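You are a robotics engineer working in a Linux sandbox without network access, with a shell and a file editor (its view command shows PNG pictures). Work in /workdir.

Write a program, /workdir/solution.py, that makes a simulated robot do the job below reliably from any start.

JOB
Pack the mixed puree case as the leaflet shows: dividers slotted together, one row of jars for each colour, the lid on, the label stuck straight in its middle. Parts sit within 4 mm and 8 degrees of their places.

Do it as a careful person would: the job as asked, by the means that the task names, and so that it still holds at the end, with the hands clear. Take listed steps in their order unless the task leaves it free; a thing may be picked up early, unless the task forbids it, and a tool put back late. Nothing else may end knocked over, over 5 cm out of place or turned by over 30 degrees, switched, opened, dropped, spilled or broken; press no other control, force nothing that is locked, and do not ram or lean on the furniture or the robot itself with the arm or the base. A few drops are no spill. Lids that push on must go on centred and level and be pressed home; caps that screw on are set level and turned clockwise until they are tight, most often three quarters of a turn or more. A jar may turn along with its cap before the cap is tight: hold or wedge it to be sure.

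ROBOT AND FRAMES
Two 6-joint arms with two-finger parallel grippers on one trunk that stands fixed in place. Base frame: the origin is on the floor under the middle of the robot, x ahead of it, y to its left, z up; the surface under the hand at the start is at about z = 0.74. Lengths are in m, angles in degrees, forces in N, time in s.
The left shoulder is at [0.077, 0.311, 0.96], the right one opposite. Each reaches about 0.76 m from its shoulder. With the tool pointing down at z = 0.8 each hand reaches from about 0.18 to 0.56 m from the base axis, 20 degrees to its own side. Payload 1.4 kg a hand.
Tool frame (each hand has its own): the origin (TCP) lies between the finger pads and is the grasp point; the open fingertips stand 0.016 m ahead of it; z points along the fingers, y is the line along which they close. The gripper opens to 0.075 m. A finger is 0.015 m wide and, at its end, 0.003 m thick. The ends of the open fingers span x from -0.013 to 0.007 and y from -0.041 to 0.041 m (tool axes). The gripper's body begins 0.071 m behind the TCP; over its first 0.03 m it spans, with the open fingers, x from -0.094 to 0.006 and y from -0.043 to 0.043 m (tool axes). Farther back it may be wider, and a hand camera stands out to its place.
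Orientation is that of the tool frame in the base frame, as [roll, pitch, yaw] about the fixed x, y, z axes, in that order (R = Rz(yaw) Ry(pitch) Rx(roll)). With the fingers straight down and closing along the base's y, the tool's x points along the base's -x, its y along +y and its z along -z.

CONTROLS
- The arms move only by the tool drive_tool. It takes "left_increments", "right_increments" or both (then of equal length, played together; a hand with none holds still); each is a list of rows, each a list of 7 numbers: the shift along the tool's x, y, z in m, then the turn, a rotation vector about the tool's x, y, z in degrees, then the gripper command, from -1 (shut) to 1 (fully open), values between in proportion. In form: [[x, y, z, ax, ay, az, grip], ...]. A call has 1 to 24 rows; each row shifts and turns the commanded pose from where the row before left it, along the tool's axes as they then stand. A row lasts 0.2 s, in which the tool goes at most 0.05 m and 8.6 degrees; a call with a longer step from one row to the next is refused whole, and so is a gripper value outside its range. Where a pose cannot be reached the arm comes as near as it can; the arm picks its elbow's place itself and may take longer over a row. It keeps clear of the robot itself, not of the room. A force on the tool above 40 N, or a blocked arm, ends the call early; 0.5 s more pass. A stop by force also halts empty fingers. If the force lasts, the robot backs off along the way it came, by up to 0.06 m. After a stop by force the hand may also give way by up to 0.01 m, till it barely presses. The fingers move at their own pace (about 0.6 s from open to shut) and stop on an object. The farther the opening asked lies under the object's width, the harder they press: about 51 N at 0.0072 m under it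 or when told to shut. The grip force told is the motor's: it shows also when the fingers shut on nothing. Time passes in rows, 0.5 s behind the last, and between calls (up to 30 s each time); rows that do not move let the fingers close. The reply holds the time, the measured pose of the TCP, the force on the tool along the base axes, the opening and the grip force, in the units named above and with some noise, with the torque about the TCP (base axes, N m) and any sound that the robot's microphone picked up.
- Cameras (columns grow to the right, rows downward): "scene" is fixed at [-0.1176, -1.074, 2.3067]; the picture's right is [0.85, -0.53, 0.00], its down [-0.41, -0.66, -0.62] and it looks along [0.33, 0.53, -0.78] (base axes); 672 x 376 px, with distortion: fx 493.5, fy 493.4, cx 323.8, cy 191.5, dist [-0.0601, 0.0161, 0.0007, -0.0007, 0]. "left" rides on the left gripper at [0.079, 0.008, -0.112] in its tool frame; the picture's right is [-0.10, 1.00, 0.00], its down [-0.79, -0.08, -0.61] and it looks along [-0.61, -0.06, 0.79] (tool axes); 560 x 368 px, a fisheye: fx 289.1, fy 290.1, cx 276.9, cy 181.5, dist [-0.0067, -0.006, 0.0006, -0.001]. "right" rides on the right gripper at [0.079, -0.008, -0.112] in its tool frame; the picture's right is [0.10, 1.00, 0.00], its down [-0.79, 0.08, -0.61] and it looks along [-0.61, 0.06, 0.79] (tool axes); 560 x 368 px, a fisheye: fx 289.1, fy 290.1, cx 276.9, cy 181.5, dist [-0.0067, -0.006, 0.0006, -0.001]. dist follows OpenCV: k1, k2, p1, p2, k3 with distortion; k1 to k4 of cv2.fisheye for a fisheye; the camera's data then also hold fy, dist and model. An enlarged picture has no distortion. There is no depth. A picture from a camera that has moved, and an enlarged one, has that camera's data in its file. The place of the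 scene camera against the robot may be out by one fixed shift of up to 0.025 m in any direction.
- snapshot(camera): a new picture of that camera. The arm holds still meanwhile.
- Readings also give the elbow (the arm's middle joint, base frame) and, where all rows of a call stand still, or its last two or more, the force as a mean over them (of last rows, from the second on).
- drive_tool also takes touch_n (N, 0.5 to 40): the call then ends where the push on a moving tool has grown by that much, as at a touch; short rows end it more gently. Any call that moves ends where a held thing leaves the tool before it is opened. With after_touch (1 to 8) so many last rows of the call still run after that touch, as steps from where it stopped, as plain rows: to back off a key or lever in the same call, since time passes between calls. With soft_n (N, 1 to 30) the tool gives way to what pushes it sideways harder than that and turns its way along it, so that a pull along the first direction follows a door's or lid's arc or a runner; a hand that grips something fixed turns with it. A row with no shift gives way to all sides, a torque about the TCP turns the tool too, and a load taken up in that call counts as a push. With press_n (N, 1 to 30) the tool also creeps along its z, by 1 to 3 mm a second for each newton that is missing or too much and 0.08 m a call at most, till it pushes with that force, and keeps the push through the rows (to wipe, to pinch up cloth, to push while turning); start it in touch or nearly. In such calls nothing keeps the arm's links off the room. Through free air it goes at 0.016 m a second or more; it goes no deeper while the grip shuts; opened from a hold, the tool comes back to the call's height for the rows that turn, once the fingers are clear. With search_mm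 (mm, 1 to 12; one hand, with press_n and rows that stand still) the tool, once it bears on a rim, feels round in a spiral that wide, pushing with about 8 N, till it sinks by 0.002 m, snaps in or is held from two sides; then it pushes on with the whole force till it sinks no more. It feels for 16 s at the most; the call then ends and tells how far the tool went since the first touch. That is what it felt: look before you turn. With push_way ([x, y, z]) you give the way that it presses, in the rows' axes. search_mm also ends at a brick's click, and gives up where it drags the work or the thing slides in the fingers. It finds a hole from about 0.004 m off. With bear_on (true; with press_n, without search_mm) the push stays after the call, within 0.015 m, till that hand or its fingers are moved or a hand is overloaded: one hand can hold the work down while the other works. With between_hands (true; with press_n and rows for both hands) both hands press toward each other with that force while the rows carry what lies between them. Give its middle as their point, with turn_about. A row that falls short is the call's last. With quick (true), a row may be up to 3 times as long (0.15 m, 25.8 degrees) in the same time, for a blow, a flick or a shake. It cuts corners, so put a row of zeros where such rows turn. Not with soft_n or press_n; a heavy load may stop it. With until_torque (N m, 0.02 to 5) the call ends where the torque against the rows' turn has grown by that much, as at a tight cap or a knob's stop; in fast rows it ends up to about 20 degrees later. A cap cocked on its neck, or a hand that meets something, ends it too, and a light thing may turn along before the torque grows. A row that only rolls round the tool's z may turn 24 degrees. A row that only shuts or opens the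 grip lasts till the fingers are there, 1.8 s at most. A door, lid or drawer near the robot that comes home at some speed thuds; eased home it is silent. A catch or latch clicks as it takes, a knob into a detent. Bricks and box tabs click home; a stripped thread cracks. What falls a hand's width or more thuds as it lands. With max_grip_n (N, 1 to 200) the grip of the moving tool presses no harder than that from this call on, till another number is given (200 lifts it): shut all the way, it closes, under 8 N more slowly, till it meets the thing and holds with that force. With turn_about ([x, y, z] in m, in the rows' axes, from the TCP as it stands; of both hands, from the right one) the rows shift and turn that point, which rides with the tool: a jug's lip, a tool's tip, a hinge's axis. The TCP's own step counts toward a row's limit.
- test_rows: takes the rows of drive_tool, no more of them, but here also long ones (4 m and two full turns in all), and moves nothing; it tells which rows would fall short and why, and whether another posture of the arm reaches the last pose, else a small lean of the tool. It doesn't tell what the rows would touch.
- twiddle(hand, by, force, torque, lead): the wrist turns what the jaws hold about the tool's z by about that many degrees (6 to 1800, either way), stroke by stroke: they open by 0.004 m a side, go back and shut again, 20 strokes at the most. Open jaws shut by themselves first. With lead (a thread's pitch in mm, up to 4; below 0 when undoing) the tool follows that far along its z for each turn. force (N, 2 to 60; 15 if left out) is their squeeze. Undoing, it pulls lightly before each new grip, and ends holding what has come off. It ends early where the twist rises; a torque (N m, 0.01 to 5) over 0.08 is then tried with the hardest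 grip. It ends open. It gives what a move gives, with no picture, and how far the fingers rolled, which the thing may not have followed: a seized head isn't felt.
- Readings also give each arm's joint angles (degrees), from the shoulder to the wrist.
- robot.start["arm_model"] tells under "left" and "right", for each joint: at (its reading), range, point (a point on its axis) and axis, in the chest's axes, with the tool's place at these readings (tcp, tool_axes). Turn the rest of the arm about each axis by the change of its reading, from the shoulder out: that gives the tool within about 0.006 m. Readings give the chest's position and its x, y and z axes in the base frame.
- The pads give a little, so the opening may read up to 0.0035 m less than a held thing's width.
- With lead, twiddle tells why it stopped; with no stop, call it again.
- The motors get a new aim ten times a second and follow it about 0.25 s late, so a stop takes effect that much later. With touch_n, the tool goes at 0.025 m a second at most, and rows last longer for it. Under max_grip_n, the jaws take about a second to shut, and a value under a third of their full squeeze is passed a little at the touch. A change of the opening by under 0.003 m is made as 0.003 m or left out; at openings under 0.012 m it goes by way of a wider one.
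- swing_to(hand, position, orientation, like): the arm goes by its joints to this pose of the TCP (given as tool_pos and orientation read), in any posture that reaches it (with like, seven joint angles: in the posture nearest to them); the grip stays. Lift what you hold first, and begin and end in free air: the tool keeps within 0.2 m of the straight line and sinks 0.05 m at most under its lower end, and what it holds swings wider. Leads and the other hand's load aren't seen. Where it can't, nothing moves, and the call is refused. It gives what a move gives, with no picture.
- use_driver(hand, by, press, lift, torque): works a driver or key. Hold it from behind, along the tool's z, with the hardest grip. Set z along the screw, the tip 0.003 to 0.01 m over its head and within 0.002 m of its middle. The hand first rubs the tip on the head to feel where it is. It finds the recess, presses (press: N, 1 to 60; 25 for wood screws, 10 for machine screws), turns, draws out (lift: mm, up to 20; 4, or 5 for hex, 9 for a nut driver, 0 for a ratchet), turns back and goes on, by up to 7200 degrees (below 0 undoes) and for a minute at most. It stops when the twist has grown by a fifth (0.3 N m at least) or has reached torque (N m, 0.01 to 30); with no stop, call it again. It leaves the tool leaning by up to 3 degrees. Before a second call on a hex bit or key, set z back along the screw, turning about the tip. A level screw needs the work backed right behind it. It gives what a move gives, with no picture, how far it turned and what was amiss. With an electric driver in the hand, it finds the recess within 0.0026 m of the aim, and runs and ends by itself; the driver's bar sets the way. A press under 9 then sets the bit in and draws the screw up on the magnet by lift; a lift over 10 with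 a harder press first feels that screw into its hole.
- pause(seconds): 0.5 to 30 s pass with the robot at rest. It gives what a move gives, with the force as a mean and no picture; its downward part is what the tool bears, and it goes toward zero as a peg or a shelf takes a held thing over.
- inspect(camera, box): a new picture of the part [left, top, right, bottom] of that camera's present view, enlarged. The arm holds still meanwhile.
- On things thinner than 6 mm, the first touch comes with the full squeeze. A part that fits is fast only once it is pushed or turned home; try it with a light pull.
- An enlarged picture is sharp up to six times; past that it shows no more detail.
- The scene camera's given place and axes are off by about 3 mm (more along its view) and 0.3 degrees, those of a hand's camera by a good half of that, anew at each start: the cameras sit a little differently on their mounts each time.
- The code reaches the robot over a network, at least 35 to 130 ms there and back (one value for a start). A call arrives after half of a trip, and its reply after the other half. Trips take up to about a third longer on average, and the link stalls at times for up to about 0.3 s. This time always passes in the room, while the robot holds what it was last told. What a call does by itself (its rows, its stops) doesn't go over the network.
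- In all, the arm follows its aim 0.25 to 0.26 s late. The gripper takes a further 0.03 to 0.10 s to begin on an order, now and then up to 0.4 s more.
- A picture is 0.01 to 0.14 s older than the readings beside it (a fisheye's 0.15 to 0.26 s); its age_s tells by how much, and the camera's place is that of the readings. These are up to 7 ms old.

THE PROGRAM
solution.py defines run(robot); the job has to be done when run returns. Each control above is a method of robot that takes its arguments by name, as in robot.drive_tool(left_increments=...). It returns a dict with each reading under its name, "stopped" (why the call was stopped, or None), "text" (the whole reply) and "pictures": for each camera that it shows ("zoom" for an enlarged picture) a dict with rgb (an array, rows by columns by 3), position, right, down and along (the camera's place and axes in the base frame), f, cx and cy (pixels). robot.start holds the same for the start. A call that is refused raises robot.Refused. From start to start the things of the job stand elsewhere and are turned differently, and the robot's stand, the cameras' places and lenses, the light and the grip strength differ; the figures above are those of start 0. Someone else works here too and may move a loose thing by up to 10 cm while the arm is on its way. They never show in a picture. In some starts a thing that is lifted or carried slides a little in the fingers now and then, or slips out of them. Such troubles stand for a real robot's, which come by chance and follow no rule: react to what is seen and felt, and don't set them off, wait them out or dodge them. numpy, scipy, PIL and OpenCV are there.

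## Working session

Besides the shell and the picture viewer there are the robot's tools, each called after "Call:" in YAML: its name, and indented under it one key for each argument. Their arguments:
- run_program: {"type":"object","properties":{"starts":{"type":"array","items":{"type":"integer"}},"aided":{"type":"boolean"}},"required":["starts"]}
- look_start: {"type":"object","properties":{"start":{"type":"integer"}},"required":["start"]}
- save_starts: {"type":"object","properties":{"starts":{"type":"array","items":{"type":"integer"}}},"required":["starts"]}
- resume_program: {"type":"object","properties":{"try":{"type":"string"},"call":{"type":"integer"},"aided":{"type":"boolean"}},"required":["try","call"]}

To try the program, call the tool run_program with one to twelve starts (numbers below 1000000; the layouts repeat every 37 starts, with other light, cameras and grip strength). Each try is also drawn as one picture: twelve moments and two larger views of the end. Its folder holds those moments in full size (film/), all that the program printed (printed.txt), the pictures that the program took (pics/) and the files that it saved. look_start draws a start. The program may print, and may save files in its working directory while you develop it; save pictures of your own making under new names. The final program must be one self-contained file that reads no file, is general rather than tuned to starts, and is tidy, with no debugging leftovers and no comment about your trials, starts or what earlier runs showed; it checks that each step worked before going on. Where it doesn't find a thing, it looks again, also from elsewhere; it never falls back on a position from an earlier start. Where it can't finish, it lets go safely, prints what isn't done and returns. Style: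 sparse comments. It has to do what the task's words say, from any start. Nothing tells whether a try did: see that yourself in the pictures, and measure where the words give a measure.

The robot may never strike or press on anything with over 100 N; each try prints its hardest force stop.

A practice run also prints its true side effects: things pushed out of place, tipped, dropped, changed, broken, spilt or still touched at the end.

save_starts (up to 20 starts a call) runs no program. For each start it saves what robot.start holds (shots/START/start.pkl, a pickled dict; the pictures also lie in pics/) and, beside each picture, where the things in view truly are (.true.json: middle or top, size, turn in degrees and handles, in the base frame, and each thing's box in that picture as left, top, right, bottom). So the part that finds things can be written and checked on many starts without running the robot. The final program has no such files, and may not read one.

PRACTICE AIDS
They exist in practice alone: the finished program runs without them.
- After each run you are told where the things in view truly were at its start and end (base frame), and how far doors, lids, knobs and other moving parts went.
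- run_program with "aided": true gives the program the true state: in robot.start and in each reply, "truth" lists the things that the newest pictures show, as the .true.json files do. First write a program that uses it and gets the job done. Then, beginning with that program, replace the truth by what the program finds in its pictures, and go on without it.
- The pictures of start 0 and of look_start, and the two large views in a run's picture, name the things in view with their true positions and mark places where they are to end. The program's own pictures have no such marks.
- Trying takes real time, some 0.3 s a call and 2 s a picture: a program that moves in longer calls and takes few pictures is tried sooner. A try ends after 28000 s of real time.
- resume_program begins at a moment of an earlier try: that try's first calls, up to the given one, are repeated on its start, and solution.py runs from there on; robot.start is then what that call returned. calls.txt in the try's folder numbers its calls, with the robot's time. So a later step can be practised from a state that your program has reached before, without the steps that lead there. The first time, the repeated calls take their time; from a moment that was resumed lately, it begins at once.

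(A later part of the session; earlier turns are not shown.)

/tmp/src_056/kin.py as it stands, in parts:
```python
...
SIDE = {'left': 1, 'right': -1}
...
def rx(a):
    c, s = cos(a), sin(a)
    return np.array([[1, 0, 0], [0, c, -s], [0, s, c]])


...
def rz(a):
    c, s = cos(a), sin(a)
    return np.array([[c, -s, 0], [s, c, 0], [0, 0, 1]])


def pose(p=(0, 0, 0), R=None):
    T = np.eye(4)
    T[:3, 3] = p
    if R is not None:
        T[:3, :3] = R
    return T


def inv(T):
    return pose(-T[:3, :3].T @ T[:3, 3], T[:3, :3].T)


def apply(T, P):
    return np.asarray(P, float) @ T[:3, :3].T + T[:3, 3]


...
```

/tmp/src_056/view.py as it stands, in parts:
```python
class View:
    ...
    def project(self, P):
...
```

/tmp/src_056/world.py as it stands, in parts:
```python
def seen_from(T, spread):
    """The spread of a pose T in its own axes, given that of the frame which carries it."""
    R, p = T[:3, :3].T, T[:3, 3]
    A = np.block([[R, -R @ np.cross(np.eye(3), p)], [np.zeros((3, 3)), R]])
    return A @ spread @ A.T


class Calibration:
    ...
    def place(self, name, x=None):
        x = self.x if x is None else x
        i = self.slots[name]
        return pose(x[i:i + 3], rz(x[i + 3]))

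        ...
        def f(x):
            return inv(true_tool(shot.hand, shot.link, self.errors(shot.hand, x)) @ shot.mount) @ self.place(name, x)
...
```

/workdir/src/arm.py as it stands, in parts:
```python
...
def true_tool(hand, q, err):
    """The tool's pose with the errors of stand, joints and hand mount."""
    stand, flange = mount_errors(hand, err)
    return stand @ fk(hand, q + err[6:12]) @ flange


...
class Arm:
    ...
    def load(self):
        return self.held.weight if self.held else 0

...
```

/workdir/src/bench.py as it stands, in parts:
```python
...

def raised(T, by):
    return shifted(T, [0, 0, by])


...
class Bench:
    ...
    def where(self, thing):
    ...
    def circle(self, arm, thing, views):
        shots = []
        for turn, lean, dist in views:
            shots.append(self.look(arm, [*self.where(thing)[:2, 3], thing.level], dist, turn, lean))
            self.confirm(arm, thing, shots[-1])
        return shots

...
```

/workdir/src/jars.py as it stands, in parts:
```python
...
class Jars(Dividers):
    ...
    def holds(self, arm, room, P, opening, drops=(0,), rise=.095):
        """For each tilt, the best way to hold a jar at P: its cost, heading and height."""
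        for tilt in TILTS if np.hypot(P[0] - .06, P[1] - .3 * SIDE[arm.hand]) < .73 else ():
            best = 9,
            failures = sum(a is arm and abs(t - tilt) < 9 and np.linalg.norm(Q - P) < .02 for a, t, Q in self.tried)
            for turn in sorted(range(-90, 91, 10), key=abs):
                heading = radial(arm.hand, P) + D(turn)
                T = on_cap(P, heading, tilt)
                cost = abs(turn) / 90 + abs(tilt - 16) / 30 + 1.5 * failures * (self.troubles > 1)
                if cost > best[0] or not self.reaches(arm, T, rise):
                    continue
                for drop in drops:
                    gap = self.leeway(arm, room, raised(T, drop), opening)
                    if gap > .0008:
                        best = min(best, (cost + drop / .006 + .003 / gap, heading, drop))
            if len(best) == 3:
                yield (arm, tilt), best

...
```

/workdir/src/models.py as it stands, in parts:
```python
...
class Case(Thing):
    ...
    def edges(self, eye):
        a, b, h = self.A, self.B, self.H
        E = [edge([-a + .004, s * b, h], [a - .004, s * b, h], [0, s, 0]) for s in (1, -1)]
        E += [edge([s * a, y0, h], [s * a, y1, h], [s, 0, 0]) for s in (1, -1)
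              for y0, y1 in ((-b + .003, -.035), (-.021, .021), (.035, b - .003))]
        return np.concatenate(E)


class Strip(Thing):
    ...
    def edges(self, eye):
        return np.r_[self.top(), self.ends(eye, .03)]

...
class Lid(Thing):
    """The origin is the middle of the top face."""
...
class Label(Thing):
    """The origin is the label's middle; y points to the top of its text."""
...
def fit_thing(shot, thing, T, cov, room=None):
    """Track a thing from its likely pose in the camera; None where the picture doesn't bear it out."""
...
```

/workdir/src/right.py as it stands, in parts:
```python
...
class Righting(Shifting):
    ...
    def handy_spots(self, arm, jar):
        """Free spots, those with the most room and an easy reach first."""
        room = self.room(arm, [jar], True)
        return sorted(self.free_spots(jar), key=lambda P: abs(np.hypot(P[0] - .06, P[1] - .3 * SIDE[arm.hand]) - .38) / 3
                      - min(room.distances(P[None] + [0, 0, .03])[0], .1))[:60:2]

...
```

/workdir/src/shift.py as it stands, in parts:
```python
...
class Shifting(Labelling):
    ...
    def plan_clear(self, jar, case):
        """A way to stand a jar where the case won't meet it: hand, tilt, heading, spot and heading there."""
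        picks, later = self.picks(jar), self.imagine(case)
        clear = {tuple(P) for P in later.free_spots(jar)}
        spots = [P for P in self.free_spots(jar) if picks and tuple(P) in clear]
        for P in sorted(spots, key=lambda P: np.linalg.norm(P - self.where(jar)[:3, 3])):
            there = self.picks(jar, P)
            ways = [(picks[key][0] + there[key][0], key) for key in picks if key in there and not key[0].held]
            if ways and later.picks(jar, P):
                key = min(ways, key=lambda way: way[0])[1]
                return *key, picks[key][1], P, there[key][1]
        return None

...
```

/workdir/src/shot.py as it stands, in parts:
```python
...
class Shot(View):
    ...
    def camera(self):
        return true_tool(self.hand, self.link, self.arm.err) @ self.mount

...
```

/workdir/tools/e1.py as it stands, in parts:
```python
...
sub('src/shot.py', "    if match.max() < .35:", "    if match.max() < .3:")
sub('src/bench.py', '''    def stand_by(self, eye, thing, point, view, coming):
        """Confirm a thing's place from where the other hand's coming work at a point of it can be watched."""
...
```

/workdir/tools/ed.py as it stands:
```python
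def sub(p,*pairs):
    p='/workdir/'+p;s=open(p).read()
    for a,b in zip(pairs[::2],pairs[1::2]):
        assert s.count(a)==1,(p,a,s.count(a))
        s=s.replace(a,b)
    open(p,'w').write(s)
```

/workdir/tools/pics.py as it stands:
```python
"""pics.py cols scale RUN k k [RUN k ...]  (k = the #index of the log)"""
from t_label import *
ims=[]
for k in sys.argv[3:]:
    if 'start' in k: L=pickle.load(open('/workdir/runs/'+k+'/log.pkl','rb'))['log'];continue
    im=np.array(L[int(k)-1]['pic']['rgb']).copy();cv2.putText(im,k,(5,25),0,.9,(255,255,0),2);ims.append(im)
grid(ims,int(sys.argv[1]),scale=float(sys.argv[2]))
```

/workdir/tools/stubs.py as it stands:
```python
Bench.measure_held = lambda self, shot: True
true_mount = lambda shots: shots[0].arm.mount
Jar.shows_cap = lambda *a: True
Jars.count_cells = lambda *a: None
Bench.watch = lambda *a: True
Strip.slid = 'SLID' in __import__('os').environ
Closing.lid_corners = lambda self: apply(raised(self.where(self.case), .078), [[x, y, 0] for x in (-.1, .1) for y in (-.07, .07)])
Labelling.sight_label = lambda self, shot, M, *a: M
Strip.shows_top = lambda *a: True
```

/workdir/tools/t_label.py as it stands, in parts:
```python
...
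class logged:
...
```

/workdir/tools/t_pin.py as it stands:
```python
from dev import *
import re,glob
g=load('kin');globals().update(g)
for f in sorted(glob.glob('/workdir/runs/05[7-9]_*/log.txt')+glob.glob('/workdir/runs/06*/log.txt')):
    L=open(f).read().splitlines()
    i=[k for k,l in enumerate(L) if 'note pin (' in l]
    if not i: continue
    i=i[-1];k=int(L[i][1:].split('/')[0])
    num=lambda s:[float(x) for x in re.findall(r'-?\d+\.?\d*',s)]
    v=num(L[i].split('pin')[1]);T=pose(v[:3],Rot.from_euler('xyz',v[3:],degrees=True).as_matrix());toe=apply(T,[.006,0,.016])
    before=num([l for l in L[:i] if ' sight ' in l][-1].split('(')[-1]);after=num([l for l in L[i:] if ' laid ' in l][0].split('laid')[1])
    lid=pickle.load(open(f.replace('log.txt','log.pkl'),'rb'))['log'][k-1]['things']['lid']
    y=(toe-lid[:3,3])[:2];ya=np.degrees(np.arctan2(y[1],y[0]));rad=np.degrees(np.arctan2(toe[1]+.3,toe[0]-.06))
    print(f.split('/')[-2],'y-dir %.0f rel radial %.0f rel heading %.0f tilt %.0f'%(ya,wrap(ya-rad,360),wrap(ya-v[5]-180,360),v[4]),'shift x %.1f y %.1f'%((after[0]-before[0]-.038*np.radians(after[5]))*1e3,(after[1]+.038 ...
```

```bash
cd /workdir/tools; cat > /tmp/e.py <<'E'
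from ed import sub
sub('src/shift.py', "for P in sorted(spots, key=lambda P: np.linalg.norm(P - self.where(jar)[:3, 3])):", "for P in sorted(spots, key=lambda P: np.linalg.norm(P - self.where(jar)[:3, 3]) + 4 * max(reach(P) - .45, 0)):")
sub('src/bench.py', '''def raised(T, by):''', '''def reach(P, hands=SIDE):
    """How far a point is from the nearest of some shoulders."""
    return min(np.hypot(P[0] - .06, P[1] - .3 * SIDE[hand]) for hand in hands)


def raised(T, by):''')
sub('src/jars.py', "if np.hypot(P[0] - .06, P[1] - .3 * SIDE[arm.hand]) < .73 else", "if reach(P, [arm.hand]) < .73 else",
'''            return min(max(np.hypot(P[0] - .06, P[1] - .3 * SIDE[arm.hand]), .38) for arm, _ in picks) ** 2 + \\
                min(max(np.hypot(P[0] - .06, P[1] - .3 * SIDE[arm.hand]), .38) for arm, _ in puts) ** 2
''', '''            return sum(max(reach(P, [arm.hand for arm, _ in ways]), .38) ** 2 for ways in (picks, puts))
''')
sub('src/right.py', "abs(np.hypot(P[0] - .06, P[1] - .3 * SIDE[arm.hand]) - .38) / 3", "abs(reach(P, [arm.hand]) - .38) / 3")
E
grep -n "reach\b" ../src/*.py | grep -v "out of reach\|track.py" | cut -c1-140; PYTHONPATH=. python /tmp/e.py; sed -i 's/Bench.watch = lambda \*a: True/Bench.watch = lambda *a: True/' stubs.py; cd ..; tools/b.sh x3; cd tools; (OMP_NUM_THREADS=1 timeout 560 python sim.py 12 4 9 1 16 > /tmp/a.txt 2>&1 & OMP_NUM_THREADS=1 timeout 560 python sim.py 17 18 19 14 3 > /tmp/b.txt 2>&1; wait); cut -c1-200 /tmp/a.txt /tmp/b.txt | tail -30
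```

```text
../src/arm.py:117:            LOG('text', [line for line in reply['text'].splitlines() if re.search('reach|sound|hear|stopped|thud|click', l
../src/lid.py:149:            raise Trouble('the lid does not reach the case')
../src/right.py:66:        """Free spots, those with the most room and an easy reach first."""
../src/strips.py:17:        """The strip's poses in the case that a hand at G on it can reach, the best first."""
../src/strips.py:24:        """The hand's poses on a strip that also reach its place, the best first."""
../src/x1.py:26:        raise Trouble('no reach')
ok
12 [456. -92.] 85 ok | calls 745 pics 151 detours 0 slide right [15.  0.] 23 outlook 0.68 0.83 pin [True] cleared 0 46s
4 [414. -53.] 96 ok | calls 751 pics 157 detours 0 slide right [15. 30.] 23 outlook 0.70 0.87 pin [True] cleared 1 52s
9 [446. -75.] 180 ok | calls 737 pics 147 detours 0 outlook 0.75 0.87 pin [True] cleared 0 58s
1 [505. -60.] 1 ok | calls 744 pics 151 detours 0 slide right [-30. -30.] 0 outlook 0.63 0.89 pin [True] cleared 0 130s
16 [ 499. -131.] 94 ok | calls 755 pics 157 detours 0 slide right [30. 30.] -8 outlook 0.74 0.80 pin [True] cleared 1 38s
17 [ 447. -131.] 88 ok | calls 744 pics 151 detours 0 slide right [-30.   0.] 24 outlook 0.65 0.87 pin [True] cleared 0 42s
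18 [447. -50.] 176 ok | calls 730 pics 147 detours 0 outlook 0.66 0.87 pin [True] cleared 0 36s
19 [ 502. -123.] 177 ok | calls 758 pics 157 detours 0 slide right [-30. 100.] 0 outlook 0.73 0.87 pin [True] cleared 1 67s
14 [402. -55.] 92 ok | calls 746 pics 151 detours 0 slide right [44.  0.] 23 outlook 0.68 0.83 pin [True] cleared 0 45s
3 [557. -71.] -2 ok | calls 753 pics 157 detours 0 slide right [-60.  30.] -8 outlook 0.83 0.87 pin [True] cleared 1 68s
```

Call:
run_program:
  starts: [49,53,54,55,56,74,75,76,77,78]
  aided: true

```text
start 49: the program ran to its end; ended at 1539 s after 1007 calls; force stops 0; side effects: none; picture: runs/059_start49/film.png
truly, at the start (base frame, m): puree case middle [0.456, -0.093, 0.777], turned -95.0 degrees; long divider strip middle [0.294, -0.389, 0.772], turned -91.0 degrees; long divider strip middle [0.324, -0.39, 0.772], turned -91.0 degrees; short divider strip middle [0.354, -0.39, 0.773], turned -91.0 degrees; short divider strip middle [0.384, -0.39, 0.773], turned -91.0 degrees; short divider strip middle [0.414, -0.391, 0.773], turned -91.0 degrees; puree jar middle [0.302, 0.212, 0.774], turned -59.0 degrees; puree jar middle [0.369, 0.111, 0.774], turned 0.0 degrees; puree jar middle [0.31, -0.202, 0.774], turned 112.0 degrees; puree jar middle [0.487, 0.088, 0.774], turned 74.0 degrees; puree jar middle [0.494, 0.27, 0.774], turned -101.0 degrees; puree jar middle [0.324, 0.303, 0.774], turned 178.0 degrees; puree jar middle [0.314, 0.402, 0.774], turned 62.0 degrees; puree jar middle [0.27, -0.057, 0.774], turned -152.0 degrees; puree jar middle [0.414, 0.441, 0.774], turned -102.0 degrees; puree jar middle [0.633, 0.065, 0.774], turned 88.0 degrees
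truly, at the end (base frame, m): puree case middle [0.538, -0.1, 0.777], turned -107.0 degrees; case lid middle [0.539, -0.099, 0.804], turned -107.0 degrees; case label middle [0.533, -0.093, 0.818], turned -102.0 degrees; strip holder middle [0.355, -0.39, 0.752], turned -91.0 degrees; nozzle cap middle [0.332, 0.615, 0.749], turned -95.0 degrees; nozzle cap middle [0.402, 0.575, 0.749], turned -55.0 degrees; lid rest middle [0.542, -0.472, 0.767], turned -89.0 degrees; nozzle cap middle [0.402, 0.66, 0.749], turned -75.0 degrees; nozzle cap middle [0.332, 0.7, 0.749], turned -115.0 degrees
Not done: the label is stuck 9 mm and 5 degrees from its place.

start 53: the program ran to its end; ended at 1645 s after 1069 calls; force stops 0; side effects: none; picture: runs/059_start53/film.png
truly, at the start (base frame, m): puree case middle [0.499, -0.128, 0.777], turned -86.0 degrees; long divider strip middle [0.339, -0.388, 0.772], turned -92.0 degrees; long divider strip middle [0.369, -0.389, 0.772], turned -92.0 degrees; short divider strip middle [0.399, -0.39, 0.773], turned -92.0 degrees; short divider strip middle [0.429, -0.391, 0.773], turned -92.0 degrees; short divider strip middle [0.459, -0.392, 0.773], turned -92.0 degrees; puree jar middle [0.552, 0.279, 0.774], turned -173.0 degrees; puree jar middle [0.65, 0.036, 0.774], turned 43.0 degrees; puree jar middle [0.349, 0.153, 0.774], turned 67.0 degrees; puree jar middle [0.35, -0.061, 0.774], turned 29.0 degrees; puree jar middle [0.451, 0.412, 0.774], turned -61.0 degrees; puree jar middle [0.556, 0.15, 0.774], turned 161.0 degrees; puree jar middle [0.391, 0.254, 0.774], turned 145.0 degrees; puree jar middle [0.659, -0.096, 0.774], turned 154.0 degrees; puree jar middle [0.58, 0.418, 0.774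], turned 10.0 degrees; puree jar middle [0.432, 0.1, 0.774], turned -78.0 degrees
truly, at the end (base frame, m): puree case middle [0.547, -0.129, 0.777], turned -111.0 degrees; case lid middle [0.548, -0.128, 0.804], turned -111.0 degrees; case label middle [0.548, -0.129, 0.818], turned -110.0 degrees; strip holder middle [0.399, -0.39, 0.752], turned -92.0 degrees; nozzle cap middle [0.382, 0.615, 0.749], turned -95.0 degrees; nozzle cap middle [0.452, 0.575, 0.749], turned -55.0 degrees; nozzle cap middle [0.382, 0.7, 0.749], turned -115.0 degrees; nozzle cap middle [0.452, 0.66, 0.749], turned -75.0 degrees; lid rest middle [0.628, -0.46, 0.767], turned -70.0 degrees

start 54: the program ran to its end; ended at 1639 s after 1042 calls; force stops 0; side effects: none; picture: runs/059_start54/film.png
truly, at the start (base frame, m): puree case middle [0.452, -0.128, 0.777], turned -92.0 degrees; long divider strip middle [0.349, -0.405, 0.772], turned -90.0 degrees; long divider strip middle [0.379, -0.405, 0.772], turned -90.0 degrees; short divider strip middle [0.409, -0.405, 0.773], turned -90.0 degrees; short divider strip middle [0.439, -0.405, 0.773], turned -90.0 degrees; short divider strip middle [0.469, -0.405, 0.773], turned -90.0 degrees; puree jar middle [0.373, 0.402, 0.774], turned -24.0 degrees; puree jar middle [0.593, 0.196, 0.774], turned 162.0 degrees; puree jar middle [0.493, 0.168, 0.774], turned 66.0 degrees; puree jar middle [0.655, -0.227, 0.774], turned 132.0 degrees; puree jar middle [0.454, 0.425, 0.774], turned -77.0 degrees; puree jar middle [0.66, -0.007, 0.774], turned 6.0 degrees; puree jar middle [0.65, 0.111, 0.774], turned -72.0 degrees; puree jar middle [0.338, 0.047, 0.774], turned 143.0 degrees; puree jar middle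 [0.494, 0.283, 0.774], turned 68.0 degrees; puree jar middle [0.362, 0.171, 0.774], turned -59.0 degrees
truly, at the end (base frame, m): puree case middle [0.351, -0.07, 0.777], turned -116.0 degrees; case lid middle [0.352, -0.07, 0.804], turned 64.0 degrees; case label middle [0.351, -0.07, 0.818], turned -114.0 degrees; strip holder middle [0.409, -0.405, 0.752], turned -90.0 degrees; nozzle cap middle [0.382, 0.615, 0.749], turned -95.0 degrees; nozzle cap middle [0.452, 0.575, 0.749], turned -55.0 degrees; nozzle cap middle [0.452, 0.66, 0.749], turned -75.0 degrees; lid rest middle [0.597, -0.456, 0.767], turned -93.0 degrees

start 55: the program ran to its end; ended at 1578 s after 1036 calls; force stops 0; side effects: none; picture: runs/059_start55/film.png
truly, at the start (base frame, m): puree case middle [0.446, -0.048, 0.777], turned 176.0 degrees; long divider strip middle [0.342, -0.352, 0.772], turned -91.0 degrees; long divider strip middle [0.372, -0.353, 0.772], turned -91.0 degrees; short divider strip middle [0.402, -0.354, 0.773], turned -91.0 degrees; short divider strip middle [0.432, -0.354, 0.773], turned -91.0 degrees; short divider strip middle [0.462, -0.355, 0.773], turned -91.0 degrees; puree jar middle [0.405, 0.458, 0.774], turned 167.0 degrees; puree jar middle [0.573, 0.237, 0.774], turned 67.0 degrees; puree jar middle [0.633, 0.121, 0.774], turned -12.0 degrees; puree jar middle [0.634, -0.109, 0.774], turned -100.0 degrees; puree jar middle [0.361, 0.369, 0.774], turned -123.0 degrees; puree jar middle [0.49, 0.212, 0.774], turned -168.0 degrees; puree jar middle [0.529, 0.367, 0.774], turned -13.0 degrees; puree jar middle [0.369, 0.109, 0.774], turned 51.0 degrees; puree jar middle [0.666, 0.433, 0.774], turned 13.0 degrees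; puree jar middle [0.377, 0.204, 0.774], turned -125.0 degrees
truly, at the end (base frame, m): puree case middle [0.451, -0.048, 0.777], turned 175.0 degrees; case lid middle [0.453, -0.047, 0.804], turned -5.0 degrees; case label middle [0.453, -0.047, 0.818], turned 175.0 degrees; strip holder middle [0.404, -0.354, 0.752], turned -92.0 degrees; nozzle cap middle [0.382, 0.665, 0.749], turned -95.0 degrees; nozzle cap middle [0.452, 0.625, 0.749], turned -55.0 degrees; nozzle cap middle [0.452, 0.71, 0.749], turned -75.0 degrees; nozzle cap middle [0.382, 0.75, 0.749], turned -115.0 degrees; lid rest middle [0.613, -0.388, 0.767], turned -81.0 degrees

start 56: the program ran to its end; ended at 1984 s after 1222 calls; force stops 0; side effects: none; picture: runs/059_start56/film.png
truly, at the start (base frame, m): puree case middle [0.505, -0.121, 0.777], turned 177.0 degrees; long divider strip middle [0.287, -0.369, 0.772], turned -95.0 degrees; long divider strip middle [0.317, -0.372, 0.772], turned -95.0 degrees; short divider strip middle [0.346, -0.375, 0.773], turned -95.0 degrees; short divider strip middle [0.376, -0.377, 0.773], turned -95.0 degrees; short divider strip middle [0.406, -0.38, 0.773], turned -95.0 degrees; puree jar middle [0.412, 0.294, 0.774], turned -167.0 degrees; puree jar middle [0.502, 0.328, 0.774], turned 103.0 degrees; puree jar middle [0.313, -0.135, 0.774], turned -41.0 degrees; puree jar middle [0.312, -0.012, 0.774], turned 101.0 degrees; puree jar middle [0.322, 0.301, 0.774], turned -143.0 degrees; puree jar middle [0.392, 0.496, 0.774], turned 44.0 degrees; puree jar middle [0.615, 0.398, 0.774], turned 95.0 degrees; puree jar middle [0.31, 0.137, 0.774], turned 5.0 degrees; puree jar middle [0.394, 0.399, 0.774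], turned 150.0 degrees; puree jar middle [0.511, 0.156, 0.774], turned -169.0 degrees
truly, at the end (base frame, m): puree case middle [0.489, -0.12, 0.777], turned 178.0 degrees; case lid middle [0.49, -0.119, 0.804], turned -2.0 degrees; case label middle [0.491, -0.117, 0.818], turned 178.0 degrees; strip holder middle [0.35, -0.375, 0.752], turned -95.0 degrees; nozzle cap middle [0.332, 0.665, 0.749], turned -95.0 degrees; lid rest middle [0.574, -0.402, 0.767], turned -105.0 degrees

start 74: the program ran to its end; ended at 1472 s after 1020 calls; force stops 0; side effects: none; picture: runs/059_start74/film.png
truly, at the start (base frame, m): puree case middle [0.484, -0.066, 0.777], turned -89.0 degrees; long divider strip middle [0.332, -0.307, 0.772], turned -94.0 degrees; long divider strip middle [0.362, -0.308, 0.772], turned -94.0 degrees; short divider strip middle [0.391, -0.31, 0.773], turned -94.0 degrees; short divider strip middle [0.421, -0.312, 0.773], turned -94.0 degrees; short divider strip middle [0.451, -0.314, 0.773], turned -94.0 degrees; puree jar middle [0.385, 0.372, 0.774], turned 77.0 degrees; puree jar middle [0.639, 0.192, 0.774], turned -55.0 degrees; puree jar middle [0.348, 0.119, 0.774], turned -125.0 degrees; puree jar middle [0.454, 0.104, 0.774], turned -73.0 degrees; puree jar middle [0.472, 0.402, 0.774], turned -42.0 degrees; puree jar middle [0.552, 0.262, 0.774], turned 167.0 degrees; puree jar middle [0.44, 0.272, 0.774], turned 44.0 degrees; puree jar middle [0.544, 0.172, 0.774], turned -94.0 degrees; puree jar middle [0.581, 0.363, 0.774], turned 158.0 degrees; puree jar middle [0.357, 0.259, 0.774], turned 7.0 degrees
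truly, at the end (base frame, m): puree case middle [0.488, -0.063, 0.777], turned -89.0 degrees; case lid middle [0.487, -0.062, 0.804], turned -89.0 degrees; case label middle [0.485, -0.063, 0.818], turned -88.0 degrees; strip holder middle [0.393, -0.31, 0.752], turned -94.0 degrees; nozzle cap middle [0.382, 0.665, 0.749], turned -95.0 degrees; nozzle cap middle [0.452, 0.625, 0.749], turned -55.0 degrees; nozzle cap middle [0.452, 0.71, 0.749], turned -75.0 degrees; nozzle cap middle [0.382, 0.75, 0.749], turned -115.0 degrees; lid rest middle [0.613, -0.413, 0.767], turned -100.0 degrees

start 75: the program ran to its end; ended at 1688 s after 1075 calls; force stops 0; side effects: none; picture: runs/059_start75/film.png
truly, at the start (base frame, m): puree case middle [0.477, -0.153, 0.777], turned 179.0 degrees; long divider strip middle [0.249, -0.397, 0.772], turned -89.0 degrees; long divider strip middle [0.279, -0.397, 0.772], turned -89.0 degrees; short divider strip middle [0.309, -0.397, 0.773], turned -89.0 degrees; short divider strip middle [0.339, -0.396, 0.773], turned -89.0 degrees; short divider strip middle [0.369, -0.396, 0.773], turned -89.0 degrees; puree jar middle [0.261, 0.265, 0.774], turned 54.0 degrees; puree jar middle [0.39, 0.066, 0.774], turned 88.0 degrees; puree jar middle [0.444, 0.169, 0.774], turned -21.0 degrees; puree jar middle [0.26, -0.019, 0.774], turned 20.0 degrees; puree jar middle [0.415, 0.438, 0.774], turned 136.0 degrees; puree jar middle [0.551, 0.062, 0.774], turned -138.0 degrees; puree jar middle [0.336, 0.167, 0.774], turned 143.0 degrees; puree jar middle [0.299, 0.075, 0.774], turned 122.0 degrees; puree jar middle [0.428, 0.311, 0.774], turned 160.0 degrees; puree jar middle [0.28, 0.402, 0.774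], turned 118.0 degrees
truly, at the end (base frame, m): puree case middle [0.484, -0.153, 0.777], turned 179.0 degrees; case lid middle [0.485, -0.152, 0.804], turned -1.0 degrees; case label middle [0.484, -0.152, 0.818], turned -179.0 degrees; strip holder middle [0.309, -0.396, 0.752], turned -89.0 degrees; nozzle cap middle [0.352, 0.625, 0.749], turned -55.0 degrees; nozzle cap middle [0.282, 0.665, 0.749], turned -95.0 degrees; lid rest middle [0.552, -0.398, 0.767], turned -86.0 degrees; nozzle cap middle [0.282, 0.75, 0.749], turned -115.0 degrees; label feeder middle [0.574, 0.286, 0.777], turned -88.0 degrees

start 76: the program ran to its end; ended at 1597 s after 1038 calls; force stops 0; side effects: none; picture: runs/059_start76/film.png
truly, at the start (base frame, m): puree case middle [0.474, -0.023, 0.777], turned -94.0 degrees; long divider strip middle [0.353, -0.338, 0.772], turned -102.0 degrees; long divider strip middle [0.382, -0.344, 0.772], turned -102.0 degrees; short divider strip middle [0.411, -0.35, 0.773], turned -102.0 degrees; short divider strip middle [0.441, -0.356, 0.773], turned -102.0 degrees; short divider strip middle [0.47, -0.362, 0.773], turned -102.0 degrees; puree jar middle [0.483, 0.519, 0.774], turned -169.0 degrees; puree jar middle [0.416, 0.231, 0.774], turned -89.0 degrees; puree jar middle [0.543, 0.31, 0.774], turned -117.0 degrees; puree jar middle [0.412, 0.437, 0.774], turned -169.0 degrees; puree jar middle [0.655, 0.216, 0.774], turned -61.0 degrees; puree jar middle [0.504, 0.225, 0.774], turned -111.0 degrees; puree jar middle [0.385, 0.151, 0.774], turned 161.0 degrees; puree jar middle [0.534, 0.404, 0.774], turned -42.0 degrees; puree jar middle [0.669, 0.506, 0.774], turned 80.0 degrees; puree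 jar middle [0.654, -0.137, 0.774], turned 92.0 degrees
truly, at the end (base frame, m): puree case middle [0.477, -0.024, 0.777], turned -94.0 degrees; case lid middle [0.478, -0.023, 0.804], turned -94.0 degrees; case label middle [0.476, -0.025, 0.818], turned -93.0 degrees; strip holder middle [0.413, -0.35, 0.752], turned -102.0 degrees; nozzle cap middle [0.452, 0.675, 0.749], turned -55.0 degrees; nozzle cap middle [0.382, 0.715, 0.749], turned -95.0 degrees; nozzle cap middle [0.452, 0.76, 0.749], turned -75.0 degrees; nozzle cap middle [0.382, 0.8, 0.749], turned -115.0 degrees; lid rest middle [0.647, -0.333, 0.767], turned -97.0 degrees

start 77: the program ran to its end; ended at 1692 s after 1109 calls; force stops 0; side effects: none; picture: runs/059_start77/film.png
truly, at the start (base frame, m): puree case middle [0.563, -0.067, 0.777], turned -2.0 degrees; long divider strip middle [0.34, -0.339, 0.772], turned -96.0 degrees; long divider strip middle [0.369, -0.343, 0.772], turned -96.0 degrees; short divider strip middle [0.399, -0.346, 0.773], turned -96.0 degrees; short divider strip middle [0.429, -0.35, 0.773], turned -96.0 degrees; short divider strip middle [0.459, -0.353, 0.773], turned -96.0 degrees; puree jar middle [0.552, 0.255, 0.774], turned -74.0 degrees; puree jar middle [0.528, 0.348, 0.774], turned 146.0 degrees; puree jar middle [0.365, -0.15, 0.774], turned 87.0 degrees; puree jar middle [0.44, 0.12, 0.774], turned -116.0 degrees; puree jar middle [0.477, 0.255, 0.774], turned -97.0 degrees; puree jar middle [0.628, 0.085, 0.774], turned 175.0 degrees; puree jar middle [0.528, 0.099, 0.774], turned 21.0 degrees; puree jar middle [0.417, 0.501, 0.774], turned 139.0 degrees; puree jar middle [0.626, 0.173, 0.774], turned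 -121.0 degrees; puree jar middle [0.353, 0.219, 0.774], turned -79.0 degrees
truly, at the end (base frame, m): puree case middle [0.524, -0.069, 0.777], turned -19.0 degrees; case lid middle [0.525, -0.068, 0.804], turned -19.0 degrees; case label middle [0.53, -0.068, 0.818], turned 163.0 degrees; strip holder middle [0.401, -0.347, 0.752], turned -96.0 degrees; nozzle cap middle [0.382, 0.665, 0.749], turned -95.0 degrees; nozzle cap middle [0.452, 0.625, 0.749], turned -55.0 degrees; nozzle cap middle [0.452, 0.71, 0.749], turned -75.0 degrees; lid rest middle [0.621, -0.398, 0.767], turned -93.0 degrees
Not done: the label is stuck 6 mm and 1 degrees from its place.

start 78: the program ran to its end; ended at 1652 s after 1043 calls; force stops 0; side effects: none; picture: runs/059_start78/film.png
truly, at the start (base frame, m): puree case middle [0.414, -0.052, 0.777], turned 97.0 degrees; long divider strip middle [0.349, -0.312, 0.772], turned -97.0 degrees; long divider strip middle [0.379, -0.316, 0.772], turned -97.0 degrees; short divider strip middle [0.409, -0.32, 0.773], turned -97.0 degrees; short divider strip middle [0.438, -0.324, 0.773], turned -97.0 degrees; short divider strip middle [0.468, -0.328, 0.773], turned -97.0 degrees; puree jar middle [0.407, 0.459, 0.774], turned -136.0 degrees; puree jar middle [0.506, 0.344, 0.774], turned 2.0 degrees; puree jar middle [0.667, 0.195, 0.774], turned 2.0 degrees; puree jar middle [0.578, 0.119, 0.774], turned -80.0 degrees; puree jar middle [0.66, 0.471, 0.774], turned 156.0 degrees; puree jar middle [0.566, 0.224, 0.774], turned 99.0 degrees; puree jar middle [0.461, 0.249, 0.774], turned 79.0 degrees; puree jar middle [0.434, 0.14, 0.774], turned -21.0 degrees; puree jar middle [0.524, 0.423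, 0.774], turned -138.0 degrees; puree jar middle [0.339, 0.23, 0.774], turned 123.0 degrees
truly, at the end (base frame, m): puree case middle [0.515, -0.061, 0.777], turned 87.0 degrees; case lid middle [0.517, -0.059, 0.804], turned -93.0 degrees; case label middle [0.517, -0.061, 0.818], turned -92.0 degrees; strip holder middle [0.409, -0.32, 0.752], turned -98.0 degrees; nozzle cap middle [0.452, 0.675, 0.749], turned -55.0 degrees; nozzle cap middle [0.382, 0.715, 0.749], turned -95.0 degrees; nozzle cap middle [0.452, 0.76, 0.749], turned -75.0 degrees; lid rest middle [0.644, -0.351, 0.767], turned -76.0 degrees; nozzle cap middle [0.382, 0.8, 0.749], turned -115.0 degrees
```

```bash
cd /workdir; for s in 49 77; do echo == $s; sed -n '/label plan/,$p' runs/059_start$s/log.txt | grep -vE " (cap|spot|sink|state|peel|press|check) " | sed -E 's/sight n[0-9]+\/[0-9]+ odd[0-9.]+ d\[[^]]*\] \[[^]]*\]/sight/' | cut -c1-150 | head -36; done; cd tools; timeout 300 python t_pin.py | grep ^059 | cut -c1-14,50-
```

```text
== 49
#135/883 note label plan (0.6424 0.2435 0.8160|[  0.    0.  -71.8]) -1 [ -8. -90.  29.]
#136/900 outlook 0.8478 0.67
#138/904 sight n76/77 odd2.0 d[ 0.1  2.  -5.7] [-8.1  3.4 -1.1] (-0.0004 0.0349 0.0118|[-37.    2.   -2.5])
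#138/908 hover 8.093 [0.1 0.3 0.9]
#139/909 sight n53/53 odd0.3 d[-0.2 -0.   0.2] [ 0.1 -0.1 -0. ] (-0.0007 0.0378 0.0083|[-37.2   2.7  -1.5])
#139/916 hover 8.034 [-0.5 -0.7 -0.7]
#140/917 sight n53/53 odd0.4 d[-0.3 -0.  -0.3] [-0.4  0.1  0.1] (-0.0002 0.0383 0.0043|[-37.3   2.9  -1.6])
#140/923 hover 8.458 [0.2 0.3 0.8]
#141/927 sight n24/37 odd0.5 d[-0.8  0.4  0.4] [-0.6 -0.   0.5] (-0.0011 0.0384 -0.0001|[-15.6   0.1   0.5])
#141/927 lay 29.97 [0. 0. 0.] [0.5 0.1 0.2]
#142/931 sight n31/37 odd0.7 d[-0.4  1.1  1.3] [-2. -0.  1.] (-0.0011 0.0391 -0.0002|[-12.3   0.1   0.9])
#142/931 lay 20.6 [0.2 1.2 0. ] [-0.1  0.7  0.1]
#143/936 sight n33/37 odd0.6 d[0.2 1.5 0.8] [-1.2  0.   0.6] (-0.0002 0.0395 -0.0001|[-6.7  0.1  0.6])
#143/936 lay 11 [0.6 1.3 0. ] [0.2 0.3 0.4]
#143/936 note pin (0.5618 -0.1078 0.8344|[ 180.   24. -159.])
#144/951 sight n89/92 odd2.1 d[-4.3 -7.7  0.2] [-0.   0.4  4.9] (-0.0076 0.0301 0.0002|[-0.   0.4  4.9])
#144/951 laid (-0.0043 -0.0077 0.0002|[-0.   0.4  4.9])
#145/1006 sight n92/92 odd2.2 d[-4.1 -8.3  0.3] [0.6 0.5 4.9] (-0.0074 0.0296 0.0008|[0.6 0.5 4.9])
#145/1006 laid (-0.0041 -0.0083 0.0003|[0.6 0.5 4.9])
== 77
#165/950 note label plan (0.6788 0.2925 0.8152|[  0.    0.  -79.6]) 1 [  8. -90.  29.]
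#166/968 outlook 0.8478 0.72
#168/972 sight n63/79 odd1.0 d[-1.   0.2 -4.3] [-5.1 -1.5  0.7] (0.0015 0.0339 0.0156|[-34.1  -1.7   1.3])
#168/979 hover 5.136 [ 0.3 -0.1 -1.1]
#169/980 sight n49/53 odd0.7 d[ 0.1  0.  -1. ] [-0.6 -1.   0.1] (-0.0001 0.0373 0.0090|[-34.7  -1.9   1.2])
#169/987 hover 5.719 [0.4 0.  1. ]
#170/988 sight n51/53 odd0.4 d[ 0.5  0.2 -0.1] [-0.1  0.  -0.2] (0.0005 0.0381 0.0028|[-34.7  -2.3   1. ])
#170/995 hover 5.79 [-0.5  1.1  2.9]
#171/1001 sight n23/37 odd0.9 d[ 0.9 -1.9  0. ] [-0.   0.   1.3] (-0.0000 0.0362 0.0005|[-13.9   0.3   1.3])
#171/1001 lay 27.83 [0. 0. 0.] [ 1.6 -0.5 -3. ]
#172/1007 sight n23/37 odd1.1 d[0.9 2.8 0.1] [-0.1  0.   1.4] (-0.0000 0.0407 -0.0005|[-9.7  0.2  1.4])
#172/1007 lay 19.13 [-1.9  3.4  0. ] [ 1. -1. -2.]
#173/1013 sight n23/37 odd1.9 d[-3.6  3.6  1.8] [-2.7 -0.   0.9] (-0.0042 0.0415 -0.0003|[-8.2  0.1  0.9])
#173/1013 lay 11 [-3.5  3.6  0. ] [ 0.  -0.4  1.2]
#174/1019 sight n24/37 odd0.9 d[ 0.4 -1.8  0.3] [-0.5  0.   1.5] (-0.0006 0.0362 0.0002|[-6.   0.2  1.5])
#174/1019 lay 11 [-0.7  2.7  0. ] [  2.9   0.  -10.8]
#175/1025 sight n23/37 odd1.8 d[0.5 5.1 0.1] [-0.1  0.   1. ] (-0.0001 0.0431 -0.0005|[-5.6  0.1  1. ])
#175/1025 lay 11 [-3.4  5.   0. ] [ 2.1  0.1 -1.6]
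#176/1028 sight n35/37 odd1.9 d[-4.3  2.6  2.8] [-4.1  0.   0.5] (-0.0047 0.0405 -0.0002|[-9.6  0.1  0.5])
#176/1028 lay 11 [-5.   2.4  0. ] [ 0.3  0.1 -0.8]
#177/1034 sight n32/37 odd1.5 d[-3.   2.6  2.1] [-3.1  0.   0.8] (-0.0035 0.0405 -0.0002|[-8.6  0.1  0.8])
#177/1034 lay 11 [-1.8  1.9  0. ] [ 0.5 -0.2  1. ]
#178/1040 sight n23/37 odd0.6 d[0.7 1.3 0. ] [-0.  0.  1.] (-0.0000 0.0393 -0.0001|[-5.5  0.1  1. ])
#178/1040 lay 11 [0.1 1.7 0. ] [ 3.5 -0.  -3. ]
#178/1040 note pin (0.5089 -0.0960 0.8341|[-180.    16.  -155.6])
#179/1053 sight n92/92 odd1.4 d[-5.  -2.5  0.6] [-0.5  0.6  1.3] (-0.0059 0.0355 0.0003|[-0.4  0.6  1.3])
#179/1053 laid (-0.0050 -0.0025 0.0006|[-0.4  0.6  1.3])
#180/1108 sight n92/92 odd1.4 d[-5.  -2.5  0.6] [-0.6  0.6  1.3] (-0.0059 0.0355 0.0002|[-0.6  0.6  1.3])
#180/1108 laid (-0.0050 -0.0025 0.0006|[-0.6  0.6  1.3])
059_start49 y--38 tilt 24 shift x -7.3 y -9.2 final -4.3 -7.7
059_start53 y--38 tilt 24 shift x 0.8 y -2.4 final 0.6 -0.0
059_start54 y--91 tilt 16 shift x -0.3 y -2.8 final 0.6 -0.8
059_start55 y- -126 tilt 16 shift x -0.0 y -2.5 final -0.3 0.0
059_start56 y- -112 tilt 16 shift x -1.2 y -4.1 final -1.0 -2.3
059_start74 y-7 tilt 24 shift x 1.4 y -4.1 final 1.7 -1.7
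059_start75 y- -106 tilt 16 shift x 0.2 y -1.7 final 0.7 0.5
059_start76 y-96 tilt 24 shift x 0.3 y -3.6 final 1.3 -1.2
059_start77 y-g -134 tilt 16 shift x -5.9 y -3.8 final -5.0 -2.5
059_start78 y-29 tilt 24 shift x 1.2 y -1.9 final 1.4 -0.1
```

```bash
cd /workdir/tools; cat > t_m.py <<'E'
from t_label import *
import sys
run,k=sys.argv[1],int(sys.argv[2])
P=pickle.load(open(f'/workdir/runs/{run}/log.pkl','rb'));L=P['log']
lid=L[k-1]['things']['lid'];print(lid[:3,3],np.degrees(np.arctan2(lid[1,0],lid[0,0])))
err={h:[e for e in L[:k] if e['hand']==h][-1]['err'] for h in SIDE}
for m in P['moves']:
    if m['k']==k:
        h=m['hand'];f=lambda q:(apply(inv(lid)@true_tool(h,q,err[h]),[0.003,0,.016])*1e3).round(1)
        print(h,m['n'],'from',f(m['q0']),'to',f(m['q']),'want',f(m['want']),np.degrees(m['q']).round())
E
python t_m.py 059_start49 143 | head -12; python t_m.py 059_start74 $(grep "note pin" ../runs/059_start74/log.txt | cut -d/ -f1 | tr -d '#') | head -9; python pics.py 2 1 059_start49 143 144; cp /tmp/m.png /tmp/m1.png; python pics.py 2 1 059_start77 176 178; python -c "
import cv2,numpy as np
cv2.imwrite('/tmp/m.png',np.vstack([cv2.imread('/tmp/m1.png'),cv2.imread('/tmp/m.png')]))"
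```

```text
[ 0.538 -0.1    0.817] 72.60492752435626
right 8 from [-49.9  32.2 131.3] to [  1.4 -28.8  38.2] want [  2.5 -27.3  30.4] [20. 55. 51. 53. 91.  1.]
right 3 from [  1.4 -28.8  38.2] to [  3.7 -31.3  15.8] want [  2.5 -27.3   8.4] [20. 57. 53. 49. 91.  1.]
right 5 from [  3.7 -31.3  15.8] to [  5.2 -31.4  10.4] want [  2.6 -27.7  -4.1] [20. 56. 57. 45. 91.  1.]
left 6 from [23.5 16.3 31.2] to [20.6 19.1 20.7] want [21.  22.8 12. ] [-37.  44. 112. -37.  98. 100.]
left 11 from [20.6 19.3 20.3] to [25.1 50.3 26.8] want [25.5 51.2 21.5] [-38.  39. 120. -40.  99. 101.]
right 8 from [  6.6 -31.8  10.1] to [  7.8 -33.5  38.2] want [  4.8 -29.4  33.2] [20. 56. 50. 51. 91.  1.]
right 17 from [  7.8 -33.5  38.2] to [-409.   145.   169.2] want [-411.9  142.5  166.6] [-31.   1.  98.  75.  94.  23.]
left 4 from [24.9 50.9 27.2] to [24.3 50.3 54.8] want [25.8 53.3 44.6] [-38.  34. 120. -36.  99. 101.]
left 26 from [24.2 50.4 54.8] to [444.2 411.9 171.6] want [447.3 412.  167. ] [ 33.   1.  97.  74.  85. -24.]
right 15 from [-409.5  146.   169.2] to [-17.6  32.2  92.7] want [-20.   37.4  85. ] [23. 44. 58. 62. 91.  1.]
[ 0.487 -0.064  0.817] 91.01101734354332
right 5 from [-20.   15.  142.5] to [  4.4 -30.4  39.8] want [  1.9 -26.8  30.7] [ 25.  55.  50.  64. 112.  63.]
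right 4 from [  4.4 -30.4  39.8] to [  2.  -27.5  17. ] want [  1.8 -26.6   8.5] [ 25.  55.  54.  61. 112.  64.]
right 6 from [  2.  -27.5  17. ] to [  2.8 -24.2   8.6] want [  3.7 -25.7  -4.6] [ 25.  55.  56.  59. 112.  63.]
left 6 from [-30.   24.   30.8] to [-29.7  26.2  20.3] want [-27.5  26.1  10.4] [-61.  67.  56.  31. 146. -39.]
left 11 from [-29.7  26.7  16.8] to [-33.5  56.9  23.5] want [-33.4  57.4  17.9] [-64.  65.  57.  37. 148. -34.]
right 8 from [  4.6 -28.8   8.5] to [ -1.2 -26.8  33.2] want [  1.2 -27.9  32.9] [ 25.  55.  51.  64. 111.  63.]
right 17 from [ -1.2 -26.8  33.2] to [-385.4  215.9  170.8] want [-382.7  215.3  166.6] [-31.   1.  97.  75.  92.  26.]
left 4 from [-33.5  57.3  24. ] to [-31.6  54.9  51.5] want [-29.7  56.2  41.6] [-64.  63.  56.  40. 148. -33.]
```

View /tmp/m.png

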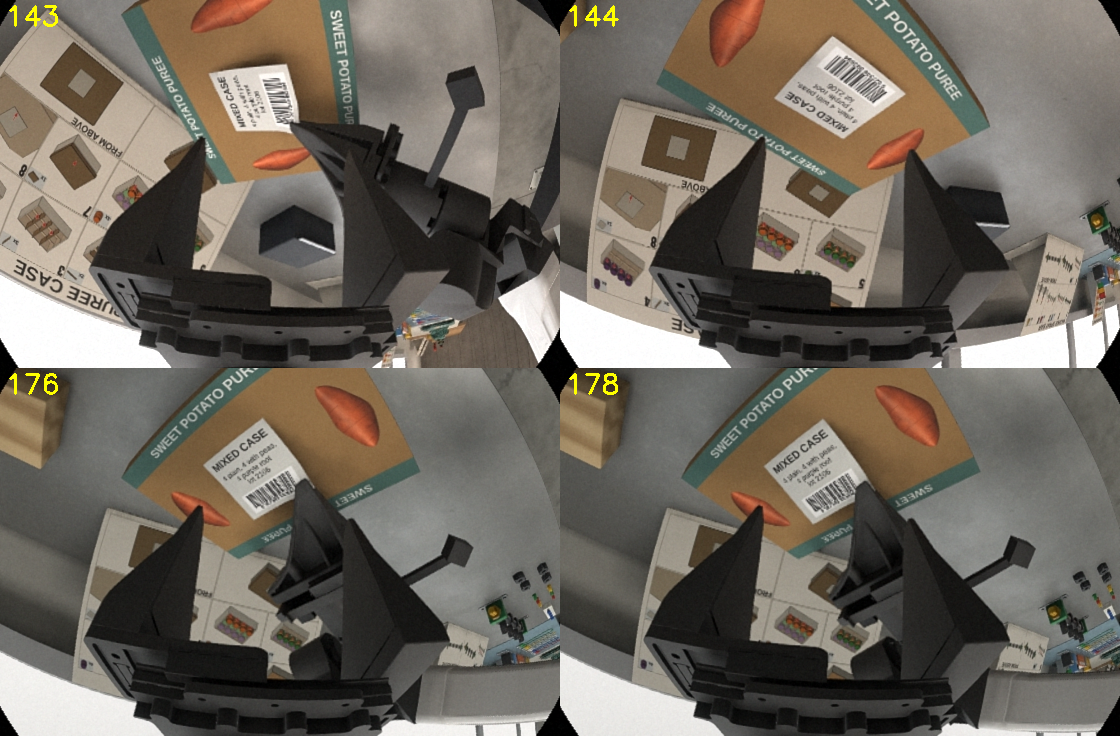

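```bash
cd /workdir/tools; cat > t_m.py <<'E'
from t_label import *
S=logged('059_start77');ims=[]
far=np.array([0,.038,0])
for k,slope in ((171,27.8),(172,19),(174,11),(175,11),(176,11),(178,11)):
    s=S[k-1];L=s.e['things']['lid'];lid=fit_thing(s,Lid(),inv(s.camera())@L,np.diag([.003,.003,.002,.02,.02,.02])**2)
    out=[]
    for F in (pose(),pose(R=rz(np.pi))):
        W=s.e['held']['left'][1]
        if (L@F)[:3,0]@W[:3,0]>0: place=lid['T']@F
    for x0,sp in ((0,.003),(0,.005),(-.004,.003),(.004,.003)):
        M=pose([x0,0,0])@pose(far,rx(-np.radians(slope)/2))@pose(-far);lab=Label(.0127)
        f=fit_thing(s,lab,place@M,seen_from(pose(-far),np.diag([sp,.003,.0003,.15,.01,.04])**2))
        out.append('n%d x%.1f'%(f['count'],apply(inv(place)@f['T'],far)[0]*1e3) if f else 'None')
        if x0==0 and sp==.003: f0=f
    print(k,out)
    im=cv2.resize(s.e['pic']['rgb'],None,fx=4,fy=4,interpolation=cv2.INTER_CUBIC);E=lab.edges(None)
    uv=s.project(apply(f0['T'],E[:,:3]))*4+1.5
    for p,gd in zip(uv,f0['good']): cv2.circle(im,tuple(int(x) for x in p),2,(0,255,0) if gd else (255,0,0),-1)
    c=uv.mean(0).astype(int);ims.append(im[c[1]-130:c[1]+190,c[0]-150:c[0]+210])
cv2.imwrite('/tmp/m.png',np.vstack([np.hstack(ims[:3]),np.hstack(ims[3:])])[...,::-1])
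E
timeout 200 python t_m.py
```

```text
171 ['n23 x-0.0', 'n28 x-4.1', 'n31 x-4.7', 'n23 x3.4']
172 ['n23 x-0.0', 'n32 x-6.2', 'n32 x-6.2', 'n21 x4.0']
174 ['n24 x-0.6', 'n23 x-5.4', 'n23 x-4.1', 'n20 x4.1']
175 ['n23 x-0.2', 'n31 x-7.3', 'n31 x-7.2', 'n21 x4.2']
176 ['n35 x-4.7', 'n35 x-5.1', 'n35 x-5.2', 'n21 x3.7']
178 ['n23 x-0.0', 'n32 x-5.6', 'n32 x-5.7', 'n21 x3.9']
```

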